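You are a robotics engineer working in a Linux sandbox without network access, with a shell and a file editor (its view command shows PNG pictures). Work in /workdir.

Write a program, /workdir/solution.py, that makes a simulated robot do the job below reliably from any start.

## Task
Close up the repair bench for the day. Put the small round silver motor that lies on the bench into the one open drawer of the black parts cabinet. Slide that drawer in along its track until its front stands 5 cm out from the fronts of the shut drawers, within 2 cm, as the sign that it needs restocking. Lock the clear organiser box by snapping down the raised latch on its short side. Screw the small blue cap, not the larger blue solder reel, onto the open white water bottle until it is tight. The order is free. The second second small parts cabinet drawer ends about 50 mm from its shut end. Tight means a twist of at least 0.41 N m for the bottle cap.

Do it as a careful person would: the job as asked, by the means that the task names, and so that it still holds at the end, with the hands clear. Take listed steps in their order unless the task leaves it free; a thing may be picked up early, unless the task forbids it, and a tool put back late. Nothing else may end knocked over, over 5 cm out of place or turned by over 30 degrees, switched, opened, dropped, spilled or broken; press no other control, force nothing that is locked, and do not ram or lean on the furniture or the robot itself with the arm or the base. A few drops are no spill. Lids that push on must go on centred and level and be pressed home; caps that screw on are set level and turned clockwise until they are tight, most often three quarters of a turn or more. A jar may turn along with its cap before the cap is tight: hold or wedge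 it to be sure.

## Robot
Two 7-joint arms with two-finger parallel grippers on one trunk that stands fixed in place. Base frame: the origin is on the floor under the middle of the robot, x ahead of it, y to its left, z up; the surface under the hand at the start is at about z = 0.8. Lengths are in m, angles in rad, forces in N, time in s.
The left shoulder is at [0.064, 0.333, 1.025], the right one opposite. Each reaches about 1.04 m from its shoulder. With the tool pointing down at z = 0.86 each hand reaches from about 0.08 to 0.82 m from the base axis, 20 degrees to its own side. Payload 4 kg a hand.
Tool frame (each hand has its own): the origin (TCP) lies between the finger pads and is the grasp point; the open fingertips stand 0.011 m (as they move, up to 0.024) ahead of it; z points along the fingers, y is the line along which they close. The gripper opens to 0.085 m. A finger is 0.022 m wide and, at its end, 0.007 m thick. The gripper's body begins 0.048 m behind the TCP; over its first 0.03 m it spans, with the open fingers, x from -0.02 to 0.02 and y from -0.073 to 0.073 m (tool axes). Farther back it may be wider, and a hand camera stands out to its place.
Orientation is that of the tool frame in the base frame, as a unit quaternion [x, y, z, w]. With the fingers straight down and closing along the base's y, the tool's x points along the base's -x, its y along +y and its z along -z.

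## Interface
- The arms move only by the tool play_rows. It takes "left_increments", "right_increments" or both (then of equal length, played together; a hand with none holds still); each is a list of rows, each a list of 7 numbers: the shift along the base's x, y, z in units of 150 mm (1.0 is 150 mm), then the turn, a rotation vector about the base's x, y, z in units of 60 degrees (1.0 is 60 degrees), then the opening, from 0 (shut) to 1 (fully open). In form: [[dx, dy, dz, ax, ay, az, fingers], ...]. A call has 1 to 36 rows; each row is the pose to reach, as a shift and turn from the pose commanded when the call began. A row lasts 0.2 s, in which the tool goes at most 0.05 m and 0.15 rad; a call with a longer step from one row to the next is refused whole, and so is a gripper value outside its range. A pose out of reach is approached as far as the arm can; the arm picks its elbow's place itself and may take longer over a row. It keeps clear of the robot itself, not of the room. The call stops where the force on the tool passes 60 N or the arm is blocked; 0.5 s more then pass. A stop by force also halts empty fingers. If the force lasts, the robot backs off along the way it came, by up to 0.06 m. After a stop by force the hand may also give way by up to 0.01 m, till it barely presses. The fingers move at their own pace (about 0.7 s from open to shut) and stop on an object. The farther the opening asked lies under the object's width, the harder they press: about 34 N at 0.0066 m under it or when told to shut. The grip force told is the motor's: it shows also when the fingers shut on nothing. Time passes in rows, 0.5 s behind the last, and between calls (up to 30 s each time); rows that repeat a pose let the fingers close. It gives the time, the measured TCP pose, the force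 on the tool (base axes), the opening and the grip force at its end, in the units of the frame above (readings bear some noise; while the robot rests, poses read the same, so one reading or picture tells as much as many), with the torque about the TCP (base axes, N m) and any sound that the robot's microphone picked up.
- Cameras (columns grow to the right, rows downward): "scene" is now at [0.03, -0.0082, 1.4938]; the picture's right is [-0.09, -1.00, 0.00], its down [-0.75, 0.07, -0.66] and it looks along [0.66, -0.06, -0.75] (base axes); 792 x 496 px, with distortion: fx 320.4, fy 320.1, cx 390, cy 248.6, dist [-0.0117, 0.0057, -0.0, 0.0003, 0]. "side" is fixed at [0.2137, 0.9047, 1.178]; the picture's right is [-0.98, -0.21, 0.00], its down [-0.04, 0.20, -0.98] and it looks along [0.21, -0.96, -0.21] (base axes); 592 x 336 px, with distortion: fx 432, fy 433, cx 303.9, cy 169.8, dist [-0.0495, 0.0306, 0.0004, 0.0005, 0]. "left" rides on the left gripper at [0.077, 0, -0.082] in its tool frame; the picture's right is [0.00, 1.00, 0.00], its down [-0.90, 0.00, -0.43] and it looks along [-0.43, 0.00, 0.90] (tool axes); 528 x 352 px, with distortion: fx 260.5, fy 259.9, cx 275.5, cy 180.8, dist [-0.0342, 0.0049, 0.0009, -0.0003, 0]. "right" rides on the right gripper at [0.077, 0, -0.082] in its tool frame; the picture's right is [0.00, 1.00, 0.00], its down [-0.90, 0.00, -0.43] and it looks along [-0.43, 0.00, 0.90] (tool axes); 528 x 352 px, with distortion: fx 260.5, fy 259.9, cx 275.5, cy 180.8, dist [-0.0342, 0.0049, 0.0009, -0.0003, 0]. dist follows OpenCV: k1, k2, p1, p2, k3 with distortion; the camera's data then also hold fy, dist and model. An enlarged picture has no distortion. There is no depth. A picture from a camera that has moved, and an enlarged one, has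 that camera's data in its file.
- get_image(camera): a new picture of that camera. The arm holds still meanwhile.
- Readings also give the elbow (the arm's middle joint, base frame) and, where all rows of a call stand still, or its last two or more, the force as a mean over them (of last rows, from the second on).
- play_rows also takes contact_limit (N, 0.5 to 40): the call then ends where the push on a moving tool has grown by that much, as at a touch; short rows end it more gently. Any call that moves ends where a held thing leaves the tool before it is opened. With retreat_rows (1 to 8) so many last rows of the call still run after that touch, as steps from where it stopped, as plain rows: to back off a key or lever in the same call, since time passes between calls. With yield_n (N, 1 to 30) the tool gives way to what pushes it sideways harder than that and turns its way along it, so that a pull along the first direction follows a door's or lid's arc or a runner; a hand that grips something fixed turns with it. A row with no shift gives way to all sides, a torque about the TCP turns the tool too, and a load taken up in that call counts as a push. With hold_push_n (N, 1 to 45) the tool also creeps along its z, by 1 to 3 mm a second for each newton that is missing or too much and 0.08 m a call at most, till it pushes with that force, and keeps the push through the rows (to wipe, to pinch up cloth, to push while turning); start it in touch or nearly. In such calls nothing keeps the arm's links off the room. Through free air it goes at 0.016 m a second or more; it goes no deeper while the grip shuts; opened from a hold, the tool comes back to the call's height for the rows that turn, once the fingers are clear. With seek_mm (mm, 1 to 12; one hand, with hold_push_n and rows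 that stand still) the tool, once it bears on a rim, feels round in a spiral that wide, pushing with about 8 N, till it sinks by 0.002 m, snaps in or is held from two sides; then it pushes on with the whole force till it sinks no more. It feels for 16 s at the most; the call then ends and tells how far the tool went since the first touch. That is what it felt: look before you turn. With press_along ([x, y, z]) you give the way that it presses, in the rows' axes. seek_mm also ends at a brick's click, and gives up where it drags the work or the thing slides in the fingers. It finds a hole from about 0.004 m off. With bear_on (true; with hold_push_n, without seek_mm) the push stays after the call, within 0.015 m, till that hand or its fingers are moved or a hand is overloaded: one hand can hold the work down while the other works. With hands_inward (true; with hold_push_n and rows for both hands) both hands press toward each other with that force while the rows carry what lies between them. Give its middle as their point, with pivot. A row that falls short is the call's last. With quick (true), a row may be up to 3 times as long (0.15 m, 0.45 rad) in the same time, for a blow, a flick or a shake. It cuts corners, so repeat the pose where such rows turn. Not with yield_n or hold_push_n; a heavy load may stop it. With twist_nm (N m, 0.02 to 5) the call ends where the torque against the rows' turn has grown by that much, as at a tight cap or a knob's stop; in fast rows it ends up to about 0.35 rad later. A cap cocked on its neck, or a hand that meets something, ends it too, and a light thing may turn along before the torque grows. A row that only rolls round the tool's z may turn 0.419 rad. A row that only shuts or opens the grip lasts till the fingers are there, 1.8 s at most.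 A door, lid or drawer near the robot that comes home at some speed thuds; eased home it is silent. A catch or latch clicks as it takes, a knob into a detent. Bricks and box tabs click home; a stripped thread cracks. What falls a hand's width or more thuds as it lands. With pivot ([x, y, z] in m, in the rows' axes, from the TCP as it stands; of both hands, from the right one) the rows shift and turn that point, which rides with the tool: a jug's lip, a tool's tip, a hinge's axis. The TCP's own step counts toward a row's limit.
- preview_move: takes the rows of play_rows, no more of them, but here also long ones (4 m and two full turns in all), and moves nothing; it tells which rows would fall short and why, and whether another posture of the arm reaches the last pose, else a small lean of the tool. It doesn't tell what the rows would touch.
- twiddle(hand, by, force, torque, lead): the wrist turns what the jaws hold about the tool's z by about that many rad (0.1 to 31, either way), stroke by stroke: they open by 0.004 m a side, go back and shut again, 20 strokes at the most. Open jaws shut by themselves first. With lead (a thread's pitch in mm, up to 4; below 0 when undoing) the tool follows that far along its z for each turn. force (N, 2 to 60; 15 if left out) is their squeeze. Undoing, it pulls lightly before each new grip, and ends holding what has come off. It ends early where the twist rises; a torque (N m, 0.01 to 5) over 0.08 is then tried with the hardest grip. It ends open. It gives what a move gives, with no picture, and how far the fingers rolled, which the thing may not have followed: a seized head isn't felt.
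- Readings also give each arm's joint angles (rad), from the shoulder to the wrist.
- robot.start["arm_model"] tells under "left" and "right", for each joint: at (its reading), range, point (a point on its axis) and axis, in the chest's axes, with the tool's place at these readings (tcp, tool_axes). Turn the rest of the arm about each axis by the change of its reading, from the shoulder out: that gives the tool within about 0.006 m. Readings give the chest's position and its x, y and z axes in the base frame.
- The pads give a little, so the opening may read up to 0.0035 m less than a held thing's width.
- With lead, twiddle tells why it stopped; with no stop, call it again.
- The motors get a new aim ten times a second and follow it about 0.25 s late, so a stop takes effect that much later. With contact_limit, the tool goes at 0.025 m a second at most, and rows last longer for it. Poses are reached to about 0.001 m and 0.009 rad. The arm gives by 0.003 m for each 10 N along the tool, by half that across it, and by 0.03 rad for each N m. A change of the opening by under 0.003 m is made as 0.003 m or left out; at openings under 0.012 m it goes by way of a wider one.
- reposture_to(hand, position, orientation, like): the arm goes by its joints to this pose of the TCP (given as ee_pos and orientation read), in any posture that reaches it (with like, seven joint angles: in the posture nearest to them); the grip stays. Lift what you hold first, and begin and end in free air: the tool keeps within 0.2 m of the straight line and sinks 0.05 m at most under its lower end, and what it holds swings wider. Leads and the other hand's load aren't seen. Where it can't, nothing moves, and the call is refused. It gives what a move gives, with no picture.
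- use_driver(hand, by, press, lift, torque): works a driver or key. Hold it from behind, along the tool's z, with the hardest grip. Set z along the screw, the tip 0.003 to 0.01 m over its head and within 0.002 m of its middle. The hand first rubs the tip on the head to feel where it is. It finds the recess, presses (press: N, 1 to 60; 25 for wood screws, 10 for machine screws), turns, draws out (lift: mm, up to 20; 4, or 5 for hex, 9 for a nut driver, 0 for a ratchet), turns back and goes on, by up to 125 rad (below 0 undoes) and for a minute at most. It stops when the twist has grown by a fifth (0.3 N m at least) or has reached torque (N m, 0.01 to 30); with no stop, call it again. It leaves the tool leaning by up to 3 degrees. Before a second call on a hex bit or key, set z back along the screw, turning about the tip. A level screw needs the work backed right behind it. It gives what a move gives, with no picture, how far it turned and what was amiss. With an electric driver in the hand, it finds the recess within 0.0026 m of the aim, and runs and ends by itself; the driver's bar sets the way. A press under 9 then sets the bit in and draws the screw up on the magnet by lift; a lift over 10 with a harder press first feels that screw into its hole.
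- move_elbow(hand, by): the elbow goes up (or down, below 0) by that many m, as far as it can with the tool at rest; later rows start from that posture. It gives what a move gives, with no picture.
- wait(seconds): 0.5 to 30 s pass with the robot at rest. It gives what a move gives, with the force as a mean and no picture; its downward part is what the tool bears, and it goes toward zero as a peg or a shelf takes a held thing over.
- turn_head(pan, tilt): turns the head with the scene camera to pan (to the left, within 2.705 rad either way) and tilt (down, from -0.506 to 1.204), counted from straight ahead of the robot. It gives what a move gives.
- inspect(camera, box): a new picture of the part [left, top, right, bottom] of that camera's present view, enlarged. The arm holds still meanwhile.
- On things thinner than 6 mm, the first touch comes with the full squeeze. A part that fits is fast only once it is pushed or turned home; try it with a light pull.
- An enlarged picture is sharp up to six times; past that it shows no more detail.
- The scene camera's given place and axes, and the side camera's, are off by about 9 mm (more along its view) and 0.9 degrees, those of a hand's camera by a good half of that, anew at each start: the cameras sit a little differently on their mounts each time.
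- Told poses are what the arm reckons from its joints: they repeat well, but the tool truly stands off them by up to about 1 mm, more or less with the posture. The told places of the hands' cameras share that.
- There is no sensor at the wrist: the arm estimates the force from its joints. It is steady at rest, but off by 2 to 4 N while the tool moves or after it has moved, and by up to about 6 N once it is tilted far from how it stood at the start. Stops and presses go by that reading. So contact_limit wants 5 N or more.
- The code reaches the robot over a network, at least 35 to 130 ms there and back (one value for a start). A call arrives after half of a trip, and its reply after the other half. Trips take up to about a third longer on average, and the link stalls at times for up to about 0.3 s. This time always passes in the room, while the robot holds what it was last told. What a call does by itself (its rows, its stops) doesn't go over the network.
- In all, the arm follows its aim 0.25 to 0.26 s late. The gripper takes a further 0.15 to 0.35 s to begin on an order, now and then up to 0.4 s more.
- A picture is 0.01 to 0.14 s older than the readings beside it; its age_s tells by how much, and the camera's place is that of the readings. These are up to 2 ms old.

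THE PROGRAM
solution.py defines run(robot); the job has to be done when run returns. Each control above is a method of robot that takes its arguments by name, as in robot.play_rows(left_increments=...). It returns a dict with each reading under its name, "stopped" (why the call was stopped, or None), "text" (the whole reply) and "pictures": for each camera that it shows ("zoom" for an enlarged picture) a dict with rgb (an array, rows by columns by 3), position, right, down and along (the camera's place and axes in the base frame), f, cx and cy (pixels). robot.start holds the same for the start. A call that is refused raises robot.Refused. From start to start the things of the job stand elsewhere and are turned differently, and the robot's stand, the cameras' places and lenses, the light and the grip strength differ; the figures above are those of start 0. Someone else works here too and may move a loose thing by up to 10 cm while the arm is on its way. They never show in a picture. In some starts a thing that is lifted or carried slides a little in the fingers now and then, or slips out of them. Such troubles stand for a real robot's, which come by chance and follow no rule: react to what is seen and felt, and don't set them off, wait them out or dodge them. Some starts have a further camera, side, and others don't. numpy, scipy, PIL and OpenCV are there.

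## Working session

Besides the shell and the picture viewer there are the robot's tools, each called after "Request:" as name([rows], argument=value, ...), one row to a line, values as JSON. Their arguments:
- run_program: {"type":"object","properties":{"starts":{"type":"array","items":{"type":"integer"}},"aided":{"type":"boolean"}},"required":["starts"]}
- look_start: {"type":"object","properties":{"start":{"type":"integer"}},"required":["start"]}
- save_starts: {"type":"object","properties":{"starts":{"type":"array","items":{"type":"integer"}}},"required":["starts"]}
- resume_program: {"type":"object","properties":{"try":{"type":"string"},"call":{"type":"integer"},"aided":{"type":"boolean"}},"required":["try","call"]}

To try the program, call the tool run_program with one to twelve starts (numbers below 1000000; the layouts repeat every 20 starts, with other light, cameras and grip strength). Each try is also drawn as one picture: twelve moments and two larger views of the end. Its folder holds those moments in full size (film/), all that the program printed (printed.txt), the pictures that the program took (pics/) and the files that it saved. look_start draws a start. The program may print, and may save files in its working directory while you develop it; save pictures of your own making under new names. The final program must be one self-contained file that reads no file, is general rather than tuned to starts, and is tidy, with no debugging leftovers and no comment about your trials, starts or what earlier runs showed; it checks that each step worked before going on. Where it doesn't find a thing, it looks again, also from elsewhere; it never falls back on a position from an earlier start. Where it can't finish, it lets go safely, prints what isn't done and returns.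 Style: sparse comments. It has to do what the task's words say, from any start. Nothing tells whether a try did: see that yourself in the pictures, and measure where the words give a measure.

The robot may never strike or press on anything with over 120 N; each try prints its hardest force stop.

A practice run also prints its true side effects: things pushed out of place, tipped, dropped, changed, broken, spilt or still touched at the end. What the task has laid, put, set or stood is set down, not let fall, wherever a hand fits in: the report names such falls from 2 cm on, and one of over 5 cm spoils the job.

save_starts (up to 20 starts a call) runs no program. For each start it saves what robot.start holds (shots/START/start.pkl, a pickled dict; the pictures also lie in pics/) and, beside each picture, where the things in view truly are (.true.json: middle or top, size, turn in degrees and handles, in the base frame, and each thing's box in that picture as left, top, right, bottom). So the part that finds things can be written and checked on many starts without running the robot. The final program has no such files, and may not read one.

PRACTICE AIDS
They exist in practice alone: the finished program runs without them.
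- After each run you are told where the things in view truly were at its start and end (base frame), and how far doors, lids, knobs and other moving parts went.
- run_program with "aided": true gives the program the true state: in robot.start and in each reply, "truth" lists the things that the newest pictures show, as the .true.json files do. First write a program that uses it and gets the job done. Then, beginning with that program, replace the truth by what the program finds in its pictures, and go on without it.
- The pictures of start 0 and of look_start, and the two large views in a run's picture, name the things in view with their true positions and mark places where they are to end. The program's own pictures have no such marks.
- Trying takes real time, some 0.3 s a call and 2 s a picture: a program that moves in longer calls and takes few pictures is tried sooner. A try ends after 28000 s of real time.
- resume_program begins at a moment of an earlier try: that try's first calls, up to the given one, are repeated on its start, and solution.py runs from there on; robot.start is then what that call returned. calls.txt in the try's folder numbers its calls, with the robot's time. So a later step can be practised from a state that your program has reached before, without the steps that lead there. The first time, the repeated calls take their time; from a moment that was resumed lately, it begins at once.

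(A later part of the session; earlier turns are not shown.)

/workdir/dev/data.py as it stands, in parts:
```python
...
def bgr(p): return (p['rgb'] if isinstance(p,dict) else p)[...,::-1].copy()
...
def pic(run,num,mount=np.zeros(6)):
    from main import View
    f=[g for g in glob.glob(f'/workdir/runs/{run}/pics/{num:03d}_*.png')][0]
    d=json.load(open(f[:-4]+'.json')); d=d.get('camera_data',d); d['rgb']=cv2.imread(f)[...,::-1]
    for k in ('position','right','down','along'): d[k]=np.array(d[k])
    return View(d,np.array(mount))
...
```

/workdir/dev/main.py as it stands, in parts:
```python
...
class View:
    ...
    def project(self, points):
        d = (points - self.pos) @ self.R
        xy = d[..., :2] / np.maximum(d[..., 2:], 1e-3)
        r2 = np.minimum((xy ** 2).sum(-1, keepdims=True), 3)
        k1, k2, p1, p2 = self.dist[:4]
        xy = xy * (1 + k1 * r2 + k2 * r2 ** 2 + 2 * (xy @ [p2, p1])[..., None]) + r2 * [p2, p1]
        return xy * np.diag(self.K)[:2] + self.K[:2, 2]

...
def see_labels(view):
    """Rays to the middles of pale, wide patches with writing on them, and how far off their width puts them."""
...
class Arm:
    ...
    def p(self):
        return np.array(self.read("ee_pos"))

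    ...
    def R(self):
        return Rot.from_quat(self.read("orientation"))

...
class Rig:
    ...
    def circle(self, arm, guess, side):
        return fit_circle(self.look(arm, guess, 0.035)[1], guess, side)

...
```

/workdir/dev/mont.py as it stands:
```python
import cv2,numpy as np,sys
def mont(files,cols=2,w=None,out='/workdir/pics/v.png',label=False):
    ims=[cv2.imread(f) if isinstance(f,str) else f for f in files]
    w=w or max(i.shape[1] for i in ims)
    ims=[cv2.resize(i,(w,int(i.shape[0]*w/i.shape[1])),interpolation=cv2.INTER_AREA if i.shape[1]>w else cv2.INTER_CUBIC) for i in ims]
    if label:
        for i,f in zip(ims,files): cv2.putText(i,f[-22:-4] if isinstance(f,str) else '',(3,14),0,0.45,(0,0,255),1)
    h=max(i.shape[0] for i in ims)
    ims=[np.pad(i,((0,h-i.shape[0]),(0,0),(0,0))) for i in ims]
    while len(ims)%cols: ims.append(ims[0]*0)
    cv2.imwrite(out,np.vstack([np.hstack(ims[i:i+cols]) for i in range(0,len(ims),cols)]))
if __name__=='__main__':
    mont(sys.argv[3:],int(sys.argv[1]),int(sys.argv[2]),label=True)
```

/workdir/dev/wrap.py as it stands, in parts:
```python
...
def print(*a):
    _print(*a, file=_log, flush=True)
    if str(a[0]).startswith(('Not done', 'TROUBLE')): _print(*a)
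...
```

Request:
run_program(starts=[200,201,202,203,204,205,206,207,208,209])

```text
start 200: the program ran to its end; ended at 589 s after 285 calls; force stops 0; side effects: none; picture: runs/037_start200/film.png
truly, at the start (base frame, m): rumble motor middle [0.375, 0.052, 0.81], turned -94.0 degrees; second second small parts cabinet drawer inside top [0.787, -0.282, 0.958], turned -90.0 degrees; second second small parts cabinet drawer middle [0.785, -0.282, 0.975], slid to 0.1248 (shut 0.0, open 0.125); organiser latch middle [0.597, 0.315, 0.845], turned to 80.0 degrees (shut 0.0, open 80.0); water bottle middle [0.442, 0.17, 0.914], turned -103.0 degrees; bottle cap middle [0.32, -0.04, 0.808], turned -90.0 degrees; circuit board middle [0.53, -0.09, 0.809], turned -90.0 degrees
truly, at the end (base frame, m): rumble motor middle [0.913, -0.272, 0.968], turned -177.0 degrees; second second small parts cabinet drawer inside top [0.861, -0.282, 0.958], turned -90.0 degrees; second second small parts cabinet drawer middle [0.859, -0.282, 0.975], slid to 0.0508 (shut 0.0, open 0.125); organiser latch middle [0.597, 0.326, 0.833], turned to -0.0 degrees (shut 0.0, open 80.0); water bottle middle [0.443, 0.17, 0.914], turned -104.0 degrees; spray bottle trigger middle [0.615, -0.438, 1.025], turned to -0.0 degrees (shut 0.0, open 20.0); spray bottle middle [0.615, -0.475, 0.935], turned -90.0 degrees; flex film bag middle [0.559, 0.482, 0.841], its own corners [[0.534, 0.519, 0.842], [0.538, 0.442, 0.837], [0.577, 0.452, 0.842], [0.586, 0.516, 0.841]], 100% lying open; direction pad middle [0.527, 0.552, 0.806], turned -90.0 degrees; flex film bag middle [0.566, 0.473, 0.84], its own corners [[0.531, 0.524, 0.841], [0.534, 0.427, 0.835], [0.598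, 0.424, 0.841], [0.602, 0.517, 0.837]], 100% lying open; repair ticket middle [0.5, -0.48, 0.8], turned -90.0 degrees; direction pad middle [0.544, 0.526, 0.806], turned -65.0 degrees; organiser lid middle [0.587, 0.447, 0.849], turned to -0.0 degrees (shut 0.0, open 185.0); tested stamp middle [0.5, -0.385, 0.838], turned 0.0 degrees; compartment divider middle [0.54, 0.391, 0.821], turned -90.0 degrees; boot-shaped trigger middle [0.58, 0.433, 0.824], turned -90.0 degrees
truly, parts that move: second second small parts cabinet drawer slides from 0 (shut) to 125 (open) mm: 124.8 at the start, 50.8 to 124.8 on the way, 50.8 at the end; organiser latch turns from 0 (shut) to 80 (open) degrees: 80 at the start, -0 to 80 on the way, -0 at the end; spray bottle trigger turns from 0 (shut) to 20 (open) degrees: -0 at the start, -0 to -0 on the way, -0 at the end; organiser lid turns from 0 (shut) to 185 (open) degrees: -0 at the start, -0 to -0 on the way, -0 at the end; top second small parts cabinet drawer slides from 0 (shut) to 125 (open) mm: 0 at the start, 0 to 0 on the way, 0 at the end; top third small parts cabinet drawer slides from 0 (shut) to 125 (open) mm: 0 at the start, 0 to 0 on the way, 0 at the end; top left small parts cabinet drawer slides from 0 (shut) to 125 (open) mm: 0 at the start, 0 to 0 on the way, 0 at the end; second third small parts cabinet drawer slides from 0 (shut) to 125 (open) mm: 0 at the start, 0 to 0 on the way, 0 at the end

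start 201: the program ran to its end; ended at 541 s after 277 calls; force stops 0; side effects: none; picture: runs/037_start201/film.png
truly, at the start (base frame, m): rumble motor middle [0.423, -0.067, 0.81], turned -151.0 degrees; second second small parts cabinet drawer inside top [0.787, -0.232, 0.958], turned -90.0 degrees; second second small parts cabinet drawer middle [0.785, -0.232, 0.975], slid to 0.1248 (shut 0.0, open 0.125); organiser latch middle [0.597, 0.365, 0.845], turned to 80.0 degrees (shut 0.0, open 80.0); water bottle middle [0.555, 0.224, 0.914], turned -167.0 degrees; bottle cap middle [0.32, 0.01, 0.808], turned -90.0 degrees; spray bottle trigger middle [0.615, -0.388, 1.025], turned to -0.0 degrees (shut 0.0, open 20.0); circuit board middle [0.53, -0.04, 0.809], turned -90.0 degrees; rear cover middle [0.53, -0.18, 0.808], turned -101.0 degrees
truly, at the end (base frame, m): rumble motor middle [0.839, -0.246, 0.968], turned 173.0 degrees; second second small parts cabinet drawer middle [0.858, -0.232, 0.975], slid to 0.0521 (shut 0.0, open 0.125); organiser latch middle [0.597, 0.376, 0.833], turned to -0.0 degrees (shut 0.0, open 80.0); water bottle middle [0.555, 0.224, 0.914], turned -168.0 degrees; spray bottle trigger middle [0.615, -0.388, 1.025], turned to -0.0 degrees (shut 0.0, open 20.0); flex film bag middle [0.559, 0.532, 0.841], its own corners [[0.534, 0.569, 0.842], [0.538, 0.492, 0.837], [0.577, 0.502, 0.842], [0.586, 0.566, 0.841]], 100% lying open; flex film bag middle [0.566, 0.523, 0.84], its own corners [[0.531, 0.574, 0.841], [0.534, 0.477, 0.835], [0.598, 0.474, 0.841], [0.602, 0.567, 0.837]], 100% lying open; direction pad middle [0.527, 0.602, 0.806], turned -90.0 degrees; organiser lid middle [0.587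, 0.497, 0.849], turned to -0.0 degrees (shut 0.0, open 185.0); direction pad middle [0.544, 0.576, 0.806], turned -65.0 degrees; spray bottle middle [0.615, -0.425, 0.935], turned -90.0 degrees; compartment divider middle [0.54, 0.441, 0.821], turned -90.0 degrees; repair ticket middle [0.5, -0.43, 0.8], turned -90.0 degrees; boot-shaped trigger middle [0.58, 0.483, 0.824], turned -90.0 degrees; glossy ribbed trigger middle [0.58, 0.457, 0.834], turned -90.0 degrees; pointed trigger middle [0.58, 0.467, 0.825], turned -89.0 degrees
truly, parts that move: second second small parts cabinet drawer slides from 0 (shut) to 125 (open) mm: 124.8 at the start, 52.1 to 124.8 on the way, 52.1 at the end; organiser latch turns from 0 (shut) to 80 (open) degrees: 80 at the start, -0 to 80 on the way, -0 at the end; spray bottle trigger turns from 0 (shut) to 20 (open) degrees: -0 at the start, -0 to -0 on the way, -0 at the end; organiser lid turns from 0 (shut) to 185 (open) degrees: -0 at the start, -0 to -0 on the way, -0 at the end; top second small parts cabinet drawer slides from 0 (shut) to 125 (open) mm: 0 at the start, 0 to 0 on the way, 0 at the end; top left small parts cabinet drawer slides from 0 (shut) to 125 (open) mm: 0 at the start, 0 to 0 on the way, 0 at the end; top third small parts cabinet drawer slides from 0 (shut) to 125 (open) mm: 0 at the start, 0 to 0 on the way, 0 at the end; second left small parts cabinet drawer slides from 0 (shut) to 125 (open) mm: 0 at the start, 0 to 0 on the way, 0 at the end

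start 202: the program ran to its end; ended at 992 s after 612 calls; force stops 0; side effects: none; picture: runs/037_start202/film.png
truly, at the start (base frame, m): rumble motor middle [0.465, -0.201, 0.81], turned 159.0 degrees; second second small parts cabinet drawer inside top [0.837, -0.232, 0.958], turned -90.0 degrees; second second small parts cabinet drawer middle [0.835, -0.232, 0.975], slid to 0.1248 (shut 0.0, open 0.125); organiser latch middle [0.647, 0.365, 0.845], turned to 80.0 degrees (shut 0.0, open 80.0); water bottle middle [0.413, 0.336, 0.914], turned 168.0 degrees; bottle cap middle [0.37, 0.01, 0.808], turned -90.0 degrees; spray bottle trigger middle [0.665, -0.388, 1.025], turned to -0.0 degrees (shut 0.0, open 20.0)
truly, at the end (base frame, m): rumble motor middle [0.906, -0.218, 0.968], turned 4.0 degrees; second second small parts cabinet drawer middle [0.909, -0.232, 0.975], slid to 0.0506 (shut 0.0, open 0.125); organiser latch middle [0.647, 0.376, 0.833], turned to -0.0 degrees (shut 0.0, open 80.0); water bottle middle [0.413, 0.337, 0.914], turned 167.0 degrees; bottle cap middle [0.413, 0.337, 1.024], turned 143.0 degrees; spray bottle trigger middle [0.665, -0.388, 1.025], turned to -0.0 degrees (shut 0.0, open 20.0); flex film bag middle [0.609, 0.532, 0.841], its own corners [[0.584, 0.569, 0.842], [0.588, 0.492, 0.837], [0.627, 0.502, 0.842], [0.636, 0.566, 0.841]], 100% lying open; compartment divider middle [0.59, 0.557, 0.821], turned -90.0 degrees; flex film bag middle [0.616, 0.523, 0.84], its own corners [[0.581, 0.574, 0.841], [0.584, 0.477, 0.835], [0.648, 0.474, 0.841], [0.652, 0.567, 0.837]], 100% lying open; direction pad middle [0.577, 0.602, 0.806], turned -90.0 degrees; direction pad middle [0.594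, 0.576, 0.806], turned -65.0 degrees; organiser lid middle [0.637, 0.497, 0.849], turned to -0.0 degrees (shut 0.0, open 185.0); compartment divider middle [0.59, 0.441, 0.821], turned -90.0 degrees; repair ticket middle [0.55, -0.43, 0.8], turned -90.0 degrees; spray bottle middle [0.665, -0.425, 0.935], turned -90.0 degrees; boot-shaped trigger middle [0.63, 0.483, 0.824], turned -90.0 degrees
truly, parts that move: second second small parts cabinet drawer slides from 0 (shut) to 125 (open) mm: 124.8 at the start, 50.6 to 124.8 on the way, 50.6 at the end; organiser latch turns from 0 (shut) to 80 (open) degrees: 80 at the start, -0 to 80 on the way, -0 at the end; spray bottle trigger turns from 0 (shut) to 20 (open) degrees: -0 at the start, -0 to -0 on the way, -0 at the end; organiser lid turns from 0 (shut) to 185 (open) degrees: -0 at the start, -0 to -0 on the way, -0 at the end; top second small parts cabinet drawer slides from 0 (shut) to 125 (open) mm: 0 at the start, 0 to 0 on the way, 0 at the end; top left small parts cabinet drawer slides from 0 (shut) to 125 (open) mm: 0 at the start, 0 to 0 on the way, 0 at the end; top third small parts cabinet drawer slides from 0 (shut) to 125 (open) mm: 0 at the start, 0 to 0 on the way, 0 at the end; top right small parts cabinet drawer slides from 0 (shut) to 125 (open) mm: 0 at the start, 0 to 0 on the way, 0 at the end

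start 203: the program ran to its end; ended at 577 s after 284 calls; force stops 0; side effects: none; picture: runs/037_start203/film.png
truly, at the start (base frame, m): rumble motor middle [0.327, 0.058, 0.81], turned 28.0 degrees; second second small parts cabinet drawer inside top [0.837, -0.282, 0.958], turned -90.0 degrees; second second small parts cabinet drawer middle [0.835, -0.282, 0.975], slid to 0.1248 (shut 0.0, open 0.125); organiser latch middle [0.647, 0.315, 0.845], turned to 80.0 degrees (shut 0.0, open 80.0); water bottle middle [0.568, 0.185, 0.914], turned 89.0 degrees; bottle cap middle [0.37, -0.04, 0.808], turned -90.0 degrees
truly, at the end (base frame, m): rumble motor middle [0.91, -0.274, 0.968], turned -3.0 degrees; second second small parts cabinet drawer middle [0.909, -0.282, 0.975], slid to 0.0508 (shut 0.0, open 0.125); organiser latch middle [0.647, 0.326, 0.833], turned to -0.0 degrees (shut 0.0, open 80.0); water bottle middle [0.566, 0.185, 0.914], turned 84.0 degrees; spray bottle trigger middle [0.665, -0.438, 1.025], turned to -0.0 degrees (shut 0.0, open 20.0); compartment divider middle [0.59, 0.507, 0.821], turned -90.0 degrees; direction pad middle [0.577, 0.552, 0.806], turned -90.0 degrees; flex film bag middle [0.609, 0.482, 0.841], its own corners [[0.584, 0.519, 0.842], [0.588, 0.442, 0.837], [0.627, 0.452, 0.842], [0.636, 0.516, 0.841]], 100% lying open; repair ticket middle [0.55, -0.48, 0.8], turned -90.0 degrees; spray bottle middle [0.665, -0.475, 0.935], turned -90.0 degrees; flex film bag middle [0.616, 0.473, 0.84], its own corners [[0.581, 0.524, 0.841], [0.584, 0.427, 0.835], [0.648, 0.424, 0.841], [0.652, 0.517, 0.837]], 100% lying open; direction pad middle [0.594, 0.526, 0.806], turned -65.0 degrees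; tested stamp middle [0.55, -0.385, 0.838], turned 0.0 degrees; organiser lid middle [0.637, 0.447, 0.849], turned to -0.0 degrees (shut 0.0, open 185.0); compartment divider middle [0.59, 0.391, 0.821], turned -90.0 degrees; boot-shaped trigger middle [0.63, 0.433, 0.824], turned -90.0 degrees
truly, parts that move: second second small parts cabinet drawer slides from 0 (shut) to 125 (open) mm: 124.8 at the start, 50.8 to 124.8 on the way, 50.8 at the end; organiser latch turns from 0 (shut) to 80 (open) degrees: 80 at the start, -0 to 80 on the way, -0 at the end; spray bottle trigger turns from 0 (shut) to 20 (open) degrees: -0 at the start, -0 to -0 on the way, -0 at the end; organiser lid turns from 0 (shut) to 185 (open) degrees: -0 at the start, -0 to -0 on the way, -0 at the end; top left small parts cabinet drawer slides from 0 (shut) to 125 (open) mm: 0 at the start, 0 to 0 on the way, 0 at the end; top second small parts cabinet drawer slides from 0 (shut) to 125 (open) mm: 0 at the start, 0 to 0 on the way, 0 at the end; top third small parts cabinet drawer slides from 0 (shut) to 125 (open) mm: 0 at the start, 0 to 0 on the way, 0 at the end; second third small parts cabinet drawer slides from 0 (shut) to 125 (open) mm: 0 at the start, 0 to 0 on the way, 0 at the end

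start 204: the program ran to its end; ended at 552 s after 281 calls; force stops 0; side effects: none; picture: runs/037_start204/film.png
truly, at the start (base frame, m): rumble motor middle [0.39, -0.138, 0.81], turned 153.0 degrees; second second small parts cabinet drawer inside top [0.787, -0.282, 0.958], turned -90.0 degrees; second second small parts cabinet drawer middle [0.785, -0.282, 0.975], slid to 0.1248 (shut 0.0, open 0.125); organiser latch middle [0.597, 0.315, 0.845], turned to 80.0 degrees (shut 0.0, open 80.0); water bottle middle [0.334, 0.083, 0.914], turned -71.0 degrees; bottle cap middle [0.32, -0.04, 0.808], turned -90.0 degrees; spray bottle trigger middle [0.615, -0.438, 1.025], turned to -0.0 degrees (shut 0.0, open 20.0)
truly, at the end (base frame, m): rumble motor middle [0.854, -0.281, 0.968], turned -1.0 degrees; second second small parts cabinet drawer middle [0.857, -0.282, 0.975], slid to 0.0533 (shut 0.0, open 0.125); organiser latch middle [0.597, 0.326, 0.833], turned to -0.0 degrees (shut 0.0, open 80.0); water bottle middle [0.333, 0.082, 0.914], turned -72.0 degrees; spray bottle trigger middle [0.615, -0.438, 1.025], turned to -0.0 degrees (shut 0.0, open 20.0); spray bottle middle [0.615, -0.475, 0.935], turned -90.0 degrees; flex film bag middle [0.559, 0.482, 0.841], its own corners [[0.534, 0.519, 0.842], [0.538, 0.442, 0.837], [0.577, 0.452, 0.842], [0.586, 0.516, 0.841]], 100% lying open; compartment divider middle [0.54, 0.507, 0.821], turned -90.0 degrees; direction pad middle [0.527, 0.552, 0.806], turned -90.0 degrees; flex film bag middle [0.566, 0.473, 0.84], its own corners [[0.531, 0.524, 0.841], [0.534, 0.427, 0.835], [0.598, 0.424, 0.841], [0.602, 0.517, 0.837]], 100% lying open; repair ticket middle [0.5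, -0.48, 0.8], turned -90.0 degrees; direction pad middle [0.544, 0.526, 0.806], turned -65.0 degrees; tested stamp middle [0.5, -0.385, 0.838], turned 0.0 degrees; organiser lid middle [0.587, 0.447, 0.849], turned to -0.0 degrees (shut 0.0, open 185.0); compartment divider middle [0.54, 0.391, 0.821], turned -90.0 degrees; boot-shaped trigger middle [0.58, 0.433, 0.824], turned -90.0 degrees
truly, parts that move: second second small parts cabinet drawer slides from 0 (shut) to 125 (open) mm: 124.8 at the start, 53.3 to 124.8 on the way, 53.3 at the end; organiser latch turns from 0 (shut) to 80 (open) degrees: 80 at the start, -0 to 80 on the way, -0 at the end; spray bottle trigger turns from 0 (shut) to 20 (open) degrees: -0 at the start, -0 to -0 on the way, -0 at the end; organiser lid turns from 0 (shut) to 185 (open) degrees: -0 at the start, -0 to -0 on the way, -0 at the end; top second small parts cabinet drawer slides from 0 (shut) to 125 (open) mm: 0 at the start, 0 to 0 on the way, 0 at the end; top left small parts cabinet drawer slides from 0 (shut) to 125 (open) mm: 0 at the start, 0 to 0 on the way, 0 at the end; top third small parts cabinet drawer slides from 0 (shut) to 125 (open) mm: 0 at the start, 0 to 0 on the way, 0 at the end; second left small parts cabinet drawer slides from 0 (shut) to 125 (open) mm: 0 at the start, 0 to 0 on the way, 0 at the end

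start 205: the program ran to its end; ended at 574 s after 284 calls; force stops 0; side effects: none; picture: runs/037_start205/film.png
truly, at the start (base frame, m): rumble motor middle [0.401, -0.424, 0.81], turned -145.0 degrees; second second small parts cabinet drawer inside top [0.787, -0.282, 0.958], turned -90.0 degrees; second second small parts cabinet drawer middle [0.785, -0.282, 0.975], slid to 0.1248 (shut 0.0, open 0.125); organiser latch middle [0.597, 0.315, 0.845], turned to 80.0 degrees (shut 0.0, open 80.0); water bottle middle [0.491, 0.156, 0.914], turned -172.0 degrees; bottle cap middle [0.32, -0.04, 0.808], turned -90.0 degrees; circuit board middle [0.53, -0.09, 0.809], turned -90.0 degrees; spray bottle trigger middle [0.615, -0.438, 1.025], turned to -0.0 degrees (shut 0.0, open 20.0); rear cover middle [0.53, -0.23, 0.808], turned -101.0 degrees
truly, at the end (base frame, m): rumble motor middle [0.853, -0.286, 0.968], turned 0.0 degrees; second second small parts cabinet drawer middle [0.859, -0.282, 0.975], slid to 0.0512 (shut 0.0, open 0.125); organiser latch middle [0.597, 0.326, 0.833], turned to -0.0 degrees (shut 0.0, open 80.0); water bottle middle [0.493, 0.155, 0.914], turned -178.0 degrees; spray bottle trigger middle [0.615, -0.438, 1.025], turned to -0.0 degrees (shut 0.0, open 20.0); spray bottle middle [0.615, -0.475, 0.935], turned -90.0 degrees; flex film bag middle [0.559, 0.482, 0.841], its own corners [[0.534, 0.519, 0.842], [0.538, 0.442, 0.837], [0.577, 0.452, 0.842], [0.586, 0.516, 0.841]], 100% lying open; compartment divider middle [0.54, 0.507, 0.821], turned -90.0 degrees; direction pad middle [0.527, 0.552, 0.806], turned -90.0 degrees; flex film bag middle [0.566, 0.473, 0.84], its own corners [[0.531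, 0.524, 0.841], [0.534, 0.427, 0.835], [0.598, 0.424, 0.841], [0.602, 0.517, 0.837]], 100% lying open; repair ticket middle [0.5, -0.48, 0.8], turned -90.0 degrees; direction pad middle [0.544, 0.526, 0.806], turned -65.0 degrees; organiser lid middle [0.587, 0.447, 0.849], turned to -0.0 degrees (shut 0.0, open 185.0); tested stamp middle [0.5, -0.385, 0.838], turned 0.0 degrees; compartment divider middle [0.54, 0.391, 0.821], turned -90.0 degrees; boot-shaped trigger middle [0.58, 0.433, 0.824], turned -90.0 degrees
truly, parts that move: second second small parts cabinet drawer slides from 0 (shut) to 125 (open) mm: 124.8 at the start, 51.2 to 124.8 on the way, 51.2 at the end; organiser latch turns from 0 (shut) to 80 (open) degrees: 80 at the start, -0 to 80 on the way, -0 at the end; spray bottle trigger turns from 0 (shut) to 20 (open) degrees: -0 at the start, -0 to -0 on the way, -0 at the end; organiser lid turns from 0 (shut) to 185 (open) degrees: -0 at the start, -0 to -0 on the way, -0 at the end; top second small parts cabinet drawer slides from 0 (shut) to 125 (open) mm: 0 at the start, 0 to 0 on the way, 0 at the end; top left small parts cabinet drawer slides from 0 (shut) to 125 (open) mm: 0 at the start, 0 to 0 on the way, 0 at the end; top third small parts cabinet drawer slides from 0 (shut) to 125 (open) mm: 0 at the start, 0 to 0 on the way, 0 at the end; second left small parts cabinet drawer slides from 0 (shut) to 125 (open) mm: 0 at the start, 0 to 0 on the way, 0 at the end

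start 206: the program ran to its end; ended at 576 s after 293 calls; force stops 0; side effects: none; picture: runs/037_start206/film.png
truly, at the start (base frame, m): rumble motor middle [0.473, -0.034, 0.81], turned -178.0 degrees; second second small parts cabinet drawer inside top [0.787, -0.281, 0.958], turned -90.0 degrees; second second small parts cabinet drawer middle [0.785, -0.281, 0.975], slid to 0.1248 (shut 0.0, open 0.125); organiser latch middle [0.597, 0.315, 0.845], turned to 80.0 degrees (shut 0.0, open 80.0); water bottle middle [0.276, 0.333, 0.914], turned 129.0 degrees; bottle cap middle [0.32, -0.04, 0.808], turned -90.0 degrees; circuit board middle [0.53, -0.09, 0.809], turned -90.0 degrees
truly, at the end (base frame, m): rumble motor middle [0.852, -0.282, 0.968], turned -1.0 degrees; second second small parts cabinet drawer middle [0.859, -0.281, 0.975], slid to 0.0508 (shut 0.0, open 0.125); organiser latch middle [0.597, 0.327, 0.833], turned to -0.0 degrees (shut 0.0, open 80.0); water bottle middle [0.275, 0.333, 0.914], turned 128.0 degrees; bottle cap middle [0.275, 0.333, 1.024], turned 152.0 degrees; spray bottle trigger middle [0.615, -0.438, 1.025], turned to -0.0 degrees (shut 0.0, open 20.0); spray bottle middle [0.615, -0.475, 0.935], turned -90.0 degrees; flex film bag middle [0.559, 0.482, 0.841], its own corners [[0.534, 0.52, 0.842], [0.538, 0.442, 0.837], [0.577, 0.452, 0.842], [0.586, 0.516, 0.841]], 100% lying open; compartment divider middle [0.539, 0.507, 0.821], turned -90.0 degrees; direction pad middle [0.527, 0.552, 0.806], turned -90.0 degrees; flex film bag middle [0.566, 0.473, 0.84], its own corners [[0.531, 0.524, 0.841], [0.534, 0.427, 0.835], [0.598, 0.424, 0.841], [0.602, 0.517, 0.837]], 100% lying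 open; repair ticket middle [0.5, -0.48, 0.8], turned -90.0 degrees; direction pad middle [0.544, 0.526, 0.806], turned -65.0 degrees; organiser lid middle [0.587, 0.447, 0.849], turned to -0.0 degrees (shut 0.0, open 185.0); tested stamp middle [0.5, -0.385, 0.838], turned 0.0 degrees; compartment divider middle [0.539, 0.392, 0.821], turned -90.0 degrees
truly, parts that move: second second small parts cabinet drawer slides from 0 (shut) to 125 (open) mm: 124.8 at the start, 50.8 to 124.8 on the way, 50.8 at the end; organiser latch turns from 0 (shut) to 80 (open) degrees: 80 at the start, -0 to 80 on the way, -0 at the end; spray bottle trigger turns from 0 (shut) to 20 (open) degrees: -0 at the start, -0 to -0 on the way, -0 at the end; organiser lid turns from 0 (shut) to 185 (open) degrees: -0 at the start, -0 to -0 on the way, -0 at the end; top second small parts cabinet drawer slides from 0 (shut) to 125 (open) mm: 0 at the start, 0 to 0 on the way, 0 at the end; top left small parts cabinet drawer slides from 0 (shut) to 125 (open) mm: 0 at the start, 0 to 0 on the way, 0 at the end; top third small parts cabinet drawer slides from 0 (shut) to 125 (open) mm: 0 at the start, 0 to 0 on the way, 0 at the end; second third small parts cabinet drawer slides from 0 (shut) to 125 (open) mm: 0 at the start, 0 to 0 on the way, 0 at the end

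start 207: the program ran to its end; ended at 558 s after 277 calls; force stops 0; side effects: none; picture: runs/037_start207/film.png
truly, at the start (base frame, m): rumble motor middle [0.334, -0.257, 0.81], turned -65.0 degrees; second second small parts cabinet drawer inside top [0.837, -0.282, 0.958], turned -90.0 degrees; second second small parts cabinet drawer middle [0.835, -0.282, 0.975], slid to 0.1248 (shut 0.0, open 0.125); organiser latch middle [0.647, 0.315, 0.845], turned to 80.0 degrees (shut 0.0, open 80.0); water bottle middle [0.537, 0.161, 0.914], turned 30.0 degrees; bottle cap middle [0.37, -0.04, 0.808], turned -90.0 degrees
truly, at the end (base frame, m): rumble motor middle [0.899, -0.28, 0.968], turned 2.0 degrees; second second small parts cabinet drawer middle [0.908, -0.282, 0.975], slid to 0.0518 (shut 0.0, open 0.125); organiser latch middle [0.647, 0.326, 0.833], turned to -0.0 degrees (shut 0.0, open 80.0); water bottle middle [0.536, 0.159, 0.914], turned 24.0 degrees; spray bottle trigger middle [0.665, -0.438, 1.025], turned to -0.0 degrees (shut 0.0, open 20.0); compartment divider middle [0.59, 0.507, 0.821], turned -90.0 degrees; direction pad middle [0.577, 0.552, 0.806], turned -90.0 degrees; flex film bag middle [0.609, 0.482, 0.841], its own corners [[0.584, 0.519, 0.842], [0.588, 0.442, 0.837], [0.627, 0.452, 0.842], [0.636, 0.516, 0.841]], 100% lying open; repair ticket middle [0.55, -0.48, 0.8], turned -90.0 degrees; spray bottle middle [0.665, -0.475, 0.935], turned -90.0 degrees; flex film bag middle [0.616, 0.473, 0.84], its own corners [[0.581, 0.524, 0.841], [0.584, 0.427, 0.835], [0.648, 0.424, 0.841], [0.652, 0.517, 0.837]], 100% lying open; direction pad middle [0.594, 0.526, 0.806], turned -65.0 degrees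; tested stamp middle [0.55, -0.385, 0.838], turned 0.0 degrees; organiser lid middle [0.637, 0.447, 0.849], turned to -0.0 degrees (shut 0.0, open 185.0); compartment divider middle [0.59, 0.391, 0.821], turned -90.0 degrees; boot-shaped trigger middle [0.63, 0.433, 0.824], turned -90.0 degrees
truly, parts that move: second second small parts cabinet drawer slides from 0 (shut) to 125 (open) mm: 124.8 at the start, 51.8 to 124.8 on the way, 51.8 at the end; organiser latch turns from 0 (shut) to 80 (open) degrees: 80 at the start, -0 to 80 on the way, -0 at the end; spray bottle trigger turns from 0 (shut) to 20 (open) degrees: -0 at the start, -0 to -0 on the way, -0 at the end; organiser lid turns from 0 (shut) to 185 (open) degrees: -0 at the start, -0 to -0 on the way, -0 at the end; top left small parts cabinet drawer slides from 0 (shut) to 125 (open) mm: 0 at the start, 0 to 0 on the way, 0 at the end; top second small parts cabinet drawer slides from 0 (shut) to 125 (open) mm: 0 at the start, 0 to 0 on the way, 0 at the end; top third small parts cabinet drawer slides from 0 (shut) to 125 (open) mm: 0 at the start, 0 to 0 on the way, 0 at the end; second third small parts cabinet drawer slides from 0 (shut) to 125 (open) mm: 0 at the start, 0 to 0 on the way, 0 at the end

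start 208: the program ran to its end; ended at 553 s after 271 calls; force stops 0; side effects: none; picture: runs/037_start208/film.png
truly, at the start (base frame, m): rumble motor middle [0.285, -0.424, 0.81], turned -167.0 degrees; second second small parts cabinet drawer inside top [0.787, -0.332, 0.958], turned -90.0 degrees; second second small parts cabinet drawer middle [0.785, -0.332, 0.975], slid to 0.1248 (shut 0.0, open 0.125); organiser latch middle [0.597, 0.265, 0.845], turned to 80.0 degrees (shut 0.0, open 80.0); water bottle middle [0.349, 0.118, 0.914], turned -154.0 degrees; bottle cap middle [0.32, -0.09, 0.808], turned -90.0 degrees
truly, at the end (base frame, m): rumble motor middle [0.866, -0.333, 0.968], turned -3.0 degrees; second second small parts cabinet drawer middle [0.859, -0.332, 0.975], slid to 0.0506 (shut 0.0, open 0.125); organiser latch middle [0.597, 0.276, 0.833], turned to -0.0 degrees (shut 0.0, open 80.0); water bottle middle [0.348, 0.119, 0.914], turned -154.0 degrees; spray bottle trigger middle [0.615, -0.488, 1.025], turned to -0.0 degrees (shut 0.0, open 20.0); spray bottle middle [0.615, -0.525, 0.935], turned -90.0 degrees; tested stamp middle [0.5, -0.435, 0.838], turned 0.0 degrees; repair ticket middle [0.5, -0.53, 0.8], turned -90.0 degrees; direction pad middle [0.527, 0.502, 0.806], turned -90.0 degrees; compartment divider middle [0.54, 0.457, 0.821], turned -90.0 degrees; flex film bag middle [0.559, 0.432, 0.841], its own corners [[0.534, 0.469, 0.842], [0.538, 0.392, 0.837], [0.577, 0.402, 0.842], [0.586, 0.466, 0.841]], 100% lying open; direction pad middle [0.544, 0.476, 0.806], turned -65.0 degrees; flex film bag middle [0.566, 0.423, 0.84], its own corners [[0.531, 0.474, 0.841], [0.534, 0.377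, 0.835], [0.598, 0.374, 0.841], [0.602, 0.467, 0.837]], 100% lying open; organiser lid middle [0.587, 0.397, 0.849], turned to -0.0 degrees (shut 0.0, open 185.0); compartment divider middle [0.54, 0.341, 0.821], turned -90.0 degrees; cleaning brush middle [0.56, -0.37, 0.808], turned 0.0 degrees
truly, parts that move: second second small parts cabinet drawer slides from 0 (shut) to 125 (open) mm: 124.8 at the start, 50.6 to 124.8 on the way, 50.6 at the end; organiser latch turns from 0 (shut) to 80 (open) degrees: 80 at the start, -0 to 80 on the way, -0 at the end; spray bottle trigger turns from 0 (shut) to 20 (open) degrees: -0 at the start, -0 to -0 on the way, -0 at the end; organiser lid turns from 0 (shut) to 185 (open) degrees: -0 at the start, -0 to -0 on the way, -0 at the end; top left small parts cabinet drawer slides from 0 (shut) to 125 (open) mm: 0 at the start, 0 to 0 on the way, 0 at the end; top second small parts cabinet drawer slides from 0 (shut) to 125 (open) mm: 0 at the start, 0 to 0 on the way, 0 at the end; top third small parts cabinet drawer slides from 0 (shut) to 125 (open) mm: 0 at the start, 0 to 0 on the way, 0 at the end; second third small parts cabinet drawer slides from 0 (shut) to 125 (open) mm: 0 at the start, 0 to 0 on the way, 0 at the end

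start 209: the program ran to its end; ended at 573 s after 283 calls; force stops 0; side effects: none; picture: runs/037_start209/film.png
truly, at the start (base frame, m): rumble motor middle [0.239, -0.392, 0.81], turned 90.0 degrees; second second small parts cabinet drawer inside top [0.737, -0.281, 0.958], turned -90.0 degrees; second second small parts cabinet drawer middle [0.735, -0.281, 0.975], slid to 0.1248 (shut 0.0, open 0.125); organiser latch middle [0.547, 0.315, 0.845], turned to 80.0 degrees (shut 0.0, open 80.0); water bottle middle [0.378, 0.007, 0.914], turned 110.0 degrees; spray bottle trigger middle [0.565, -0.438, 1.025], turned to -0.0 degrees (shut 0.0, open 20.0); bottle cap middle [0.27, -0.04, 0.808], turned -90.0 degrees; rear cover middle [0.48, -0.23, 0.808], turned -101.0 degrees; circuit board middle [0.48, 0.04, 0.809], turned -82.0 degrees; circuit board middle [0.48, -0.09, 0.809], turned -90.0 degrees; tested stamp middle [0.45, -0.385, 0.838], turned 0.0 degrees
truly, at the end (base frame, m): rumble motor middle [0.798, -0.28, 0.968], turned -1.0 degrees; second second small parts cabinet drawer middle [0.81, -0.281, 0.975], slid to 0.0499 (shut 0.0, open 0.125); organiser latch middle [0.547, 0.327, 0.833], turned to -0.0 degrees (shut 0.0, open 80.0); water bottle middle [0.375, 0.006, 0.914], turned 111.0 degrees; spray bottle trigger middle [0.565, -0.438, 1.025], turned to -0.0 degrees (shut 0.0, open 20.0); spray bottle middle [0.565, -0.475, 0.935], turned -90.0 degrees; flex film bag middle [0.509, 0.482, 0.841], its own corners [[0.484, 0.52, 0.842], [0.488, 0.442, 0.837], [0.527, 0.452, 0.842], [0.536, 0.516, 0.841]], 100% lying open; compartment divider middle [0.489, 0.507, 0.821], turned -90.0 degrees; flex film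 bag middle [0.516, 0.473, 0.84], its own corners [[0.481, 0.524, 0.841], [0.484, 0.427, 0.835], [0.548, 0.424, 0.841], [0.552, 0.517, 0.837]], 100% lying open; direction pad middle [0.477, 0.552, 0.806], turned -90.0 degrees; direction pad middle [0.494, 0.526, 0.806], turned -65.0 degrees; repair ticket middle [0.45, -0.48, 0.8], turned -90.0 degrees; organiser lid middle [0.537, 0.447, 0.849], turned to -0.0 degrees (shut 0.0, open 185.0); tested stamp middle [0.45, -0.385, 0.838], turned 0.0 degrees; boot-shaped trigger middle [0.53, 0.433, 0.824], turned -90.0 degrees; compartment divider middle [0.489, 0.392, 0.821], turned -90.0 degrees
truly, parts that move: second second small parts cabinet drawer slides from 0 (shut) to 125 (open) mm: 124.8 at the start, 49.9 to 124.8 on the way, 49.9 at the end; organiser latch turns from 0 (shut) to 80 (open) degrees: 80 at the start, -0 to 80 on the way, -0 at the end; spray bottle trigger turns from 0 (shut) to 20 (open) degrees: -0 at the start, -0 to -0 on the way, -0 at the end; organiser lid turns from 0 (shut) to 185 (open) degrees: -0 at the start, -0 to -0 on the way, -0 at the end; top second small parts cabinet drawer slides from 0 (shut) to 125 (open) mm: 0 at the start, 0 to 0 on the way, 0 at the end; top left small parts cabinet drawer slides from 0 (shut) to 125 (open) mm: 0 at the start, 0 to 0 on the way, 0 at the end; top third small parts cabinet drawer slides from 0 (shut) to 125 (open) mm: 0 at the start, 0 to 0 on the way, 0 at the end; second left small parts cabinet drawer slides from 0 (shut) to 125 (open) mm: 0 at the start, 0 to 0 on the way, 0 at the end
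```

```bash
cd /workdir; ls runs/037_start200/film; tail -32 runs/037_start200/calls.txt | cut -c1-200; wc -c runs/037*/printed.txt | tail -11
```

```text
00_0s.png
01_25s.png
02_58s.png
03_91s.png
04_114s.png
05_159s.png
06_190s.png
07_245s.png
08_320s.png
09_406s.png
10_485s.png
11_589s.png
254 538.6 s play_rows
255 540.3 s play_rows
256 543.1 s reposture_to
257 544.1 s play_rows
258 544.2 s get_image
259 544.4 s inspect
260 545.6 s play_rows
261 546.8 s play_rows
262 548.5 s play_rows
263 550.3 s play_rows
264 551.4 s wait
265 557.8 s play_rows
266 558.9 s wait
267 559.8 s play_rows
268 560.9 s wait
269 561.7 s play_rows
270 562.8 s wait
271 563.6 s play_rows
272 564.7 s wait
273 565.9 s wait
274 567.5 s play_rows
275 568.6 s wait
276 570.0 s play_rows
277 571.8 s play_rows
278 574.8 s reposture_to
279 575.8 s play_rows
280 577.0 s play_rows
281 578.9 s play_rows
282 585.4 s reposture_to
283 586.4 s play_rows
284 587.5 s play_rows
285 588.5 s play_rows
0 runs/037_start200/printed.txt
0 runs/037_start201/printed.txt
0 runs/037_start202/printed.txt
0 runs/037_start203/printed.txt
0 runs/037_start204/printed.txt
0 runs/037_start205/printed.txt
0 runs/037_start206/printed.txt
0 runs/037_start207/printed.txt
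0 runs/037_start208/printed.txt
0 runs/037_start209/printed.txt
0 total
```

View /workdir/runs/037_start202/film.png

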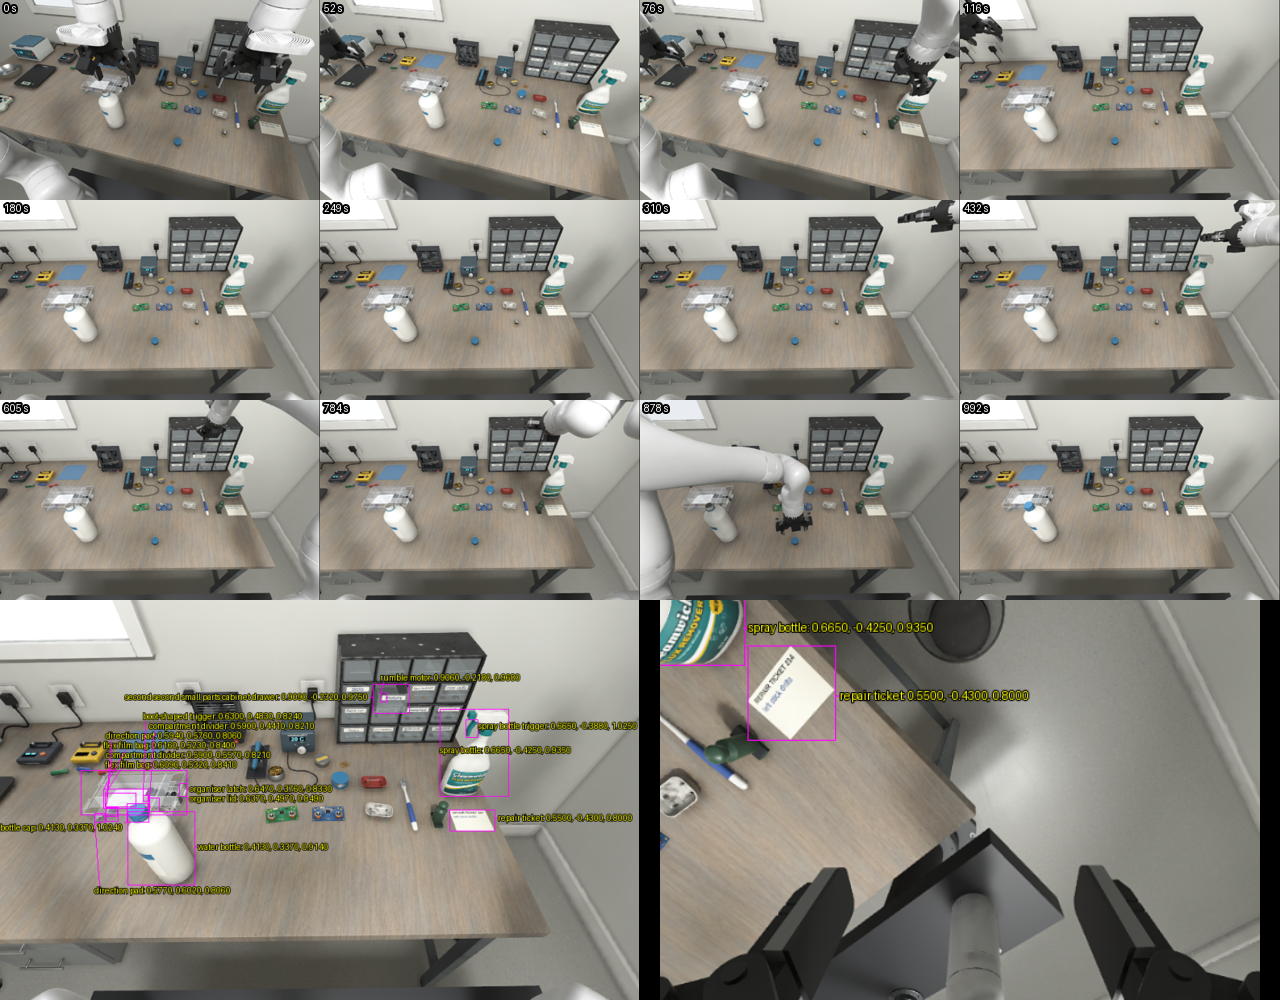

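```bash
cd /workdir/dev && cat > t_202.py <<'EOF'
from data import *
import main as M
run=sys.argv[1]
names=sorted((int(p.split('/')[-1].split('_')[0]),p.split('_')[-1][:-4]) for p in glob.glob(f'/workdir/runs/{run}/pics/*.png'))
pairs=[b[0] for a,b,c in zip(names,names[1:],names[2:]+[(0,'')]) if a[1]=='right' and b[1]=='zoom' and c[1]!='zoom']
V=[(n,pic(run,n)) for n in pairs]
V=[(n,v) for n,v in V if v.R[2,2]>-0.8]
print([n for n,v in V])
print([len(M.see_labels(v)) for n,v in V])
ims=[]
for n,v in V[int(sys.argv[2]):int(sys.argv[3])]:
    im=bgr(v.rgb)
    for ray,far in M.see_labels(v): cv2.circle(im,tuple(int(c) for c in v.project(v.pos+ray*far)),5,(0,0,255),2)
    ims.append(im)
mont(ims,3,528)
EOF
timeout 300 python t_202.py 037_start202 0 12
```

```text
[]
[]Traceback (most recent call last):
  File "/workdir/dev/t_202.py", line 15, in <module>
    mont(ims,3,528)
    ~~~~^^^^^^^^^^^
  File "/workdir/dev/mont.py", line 8, in mont
    h=max(i.shape[0] for i in ims)
ValueError: max() iterable argument is empty
```

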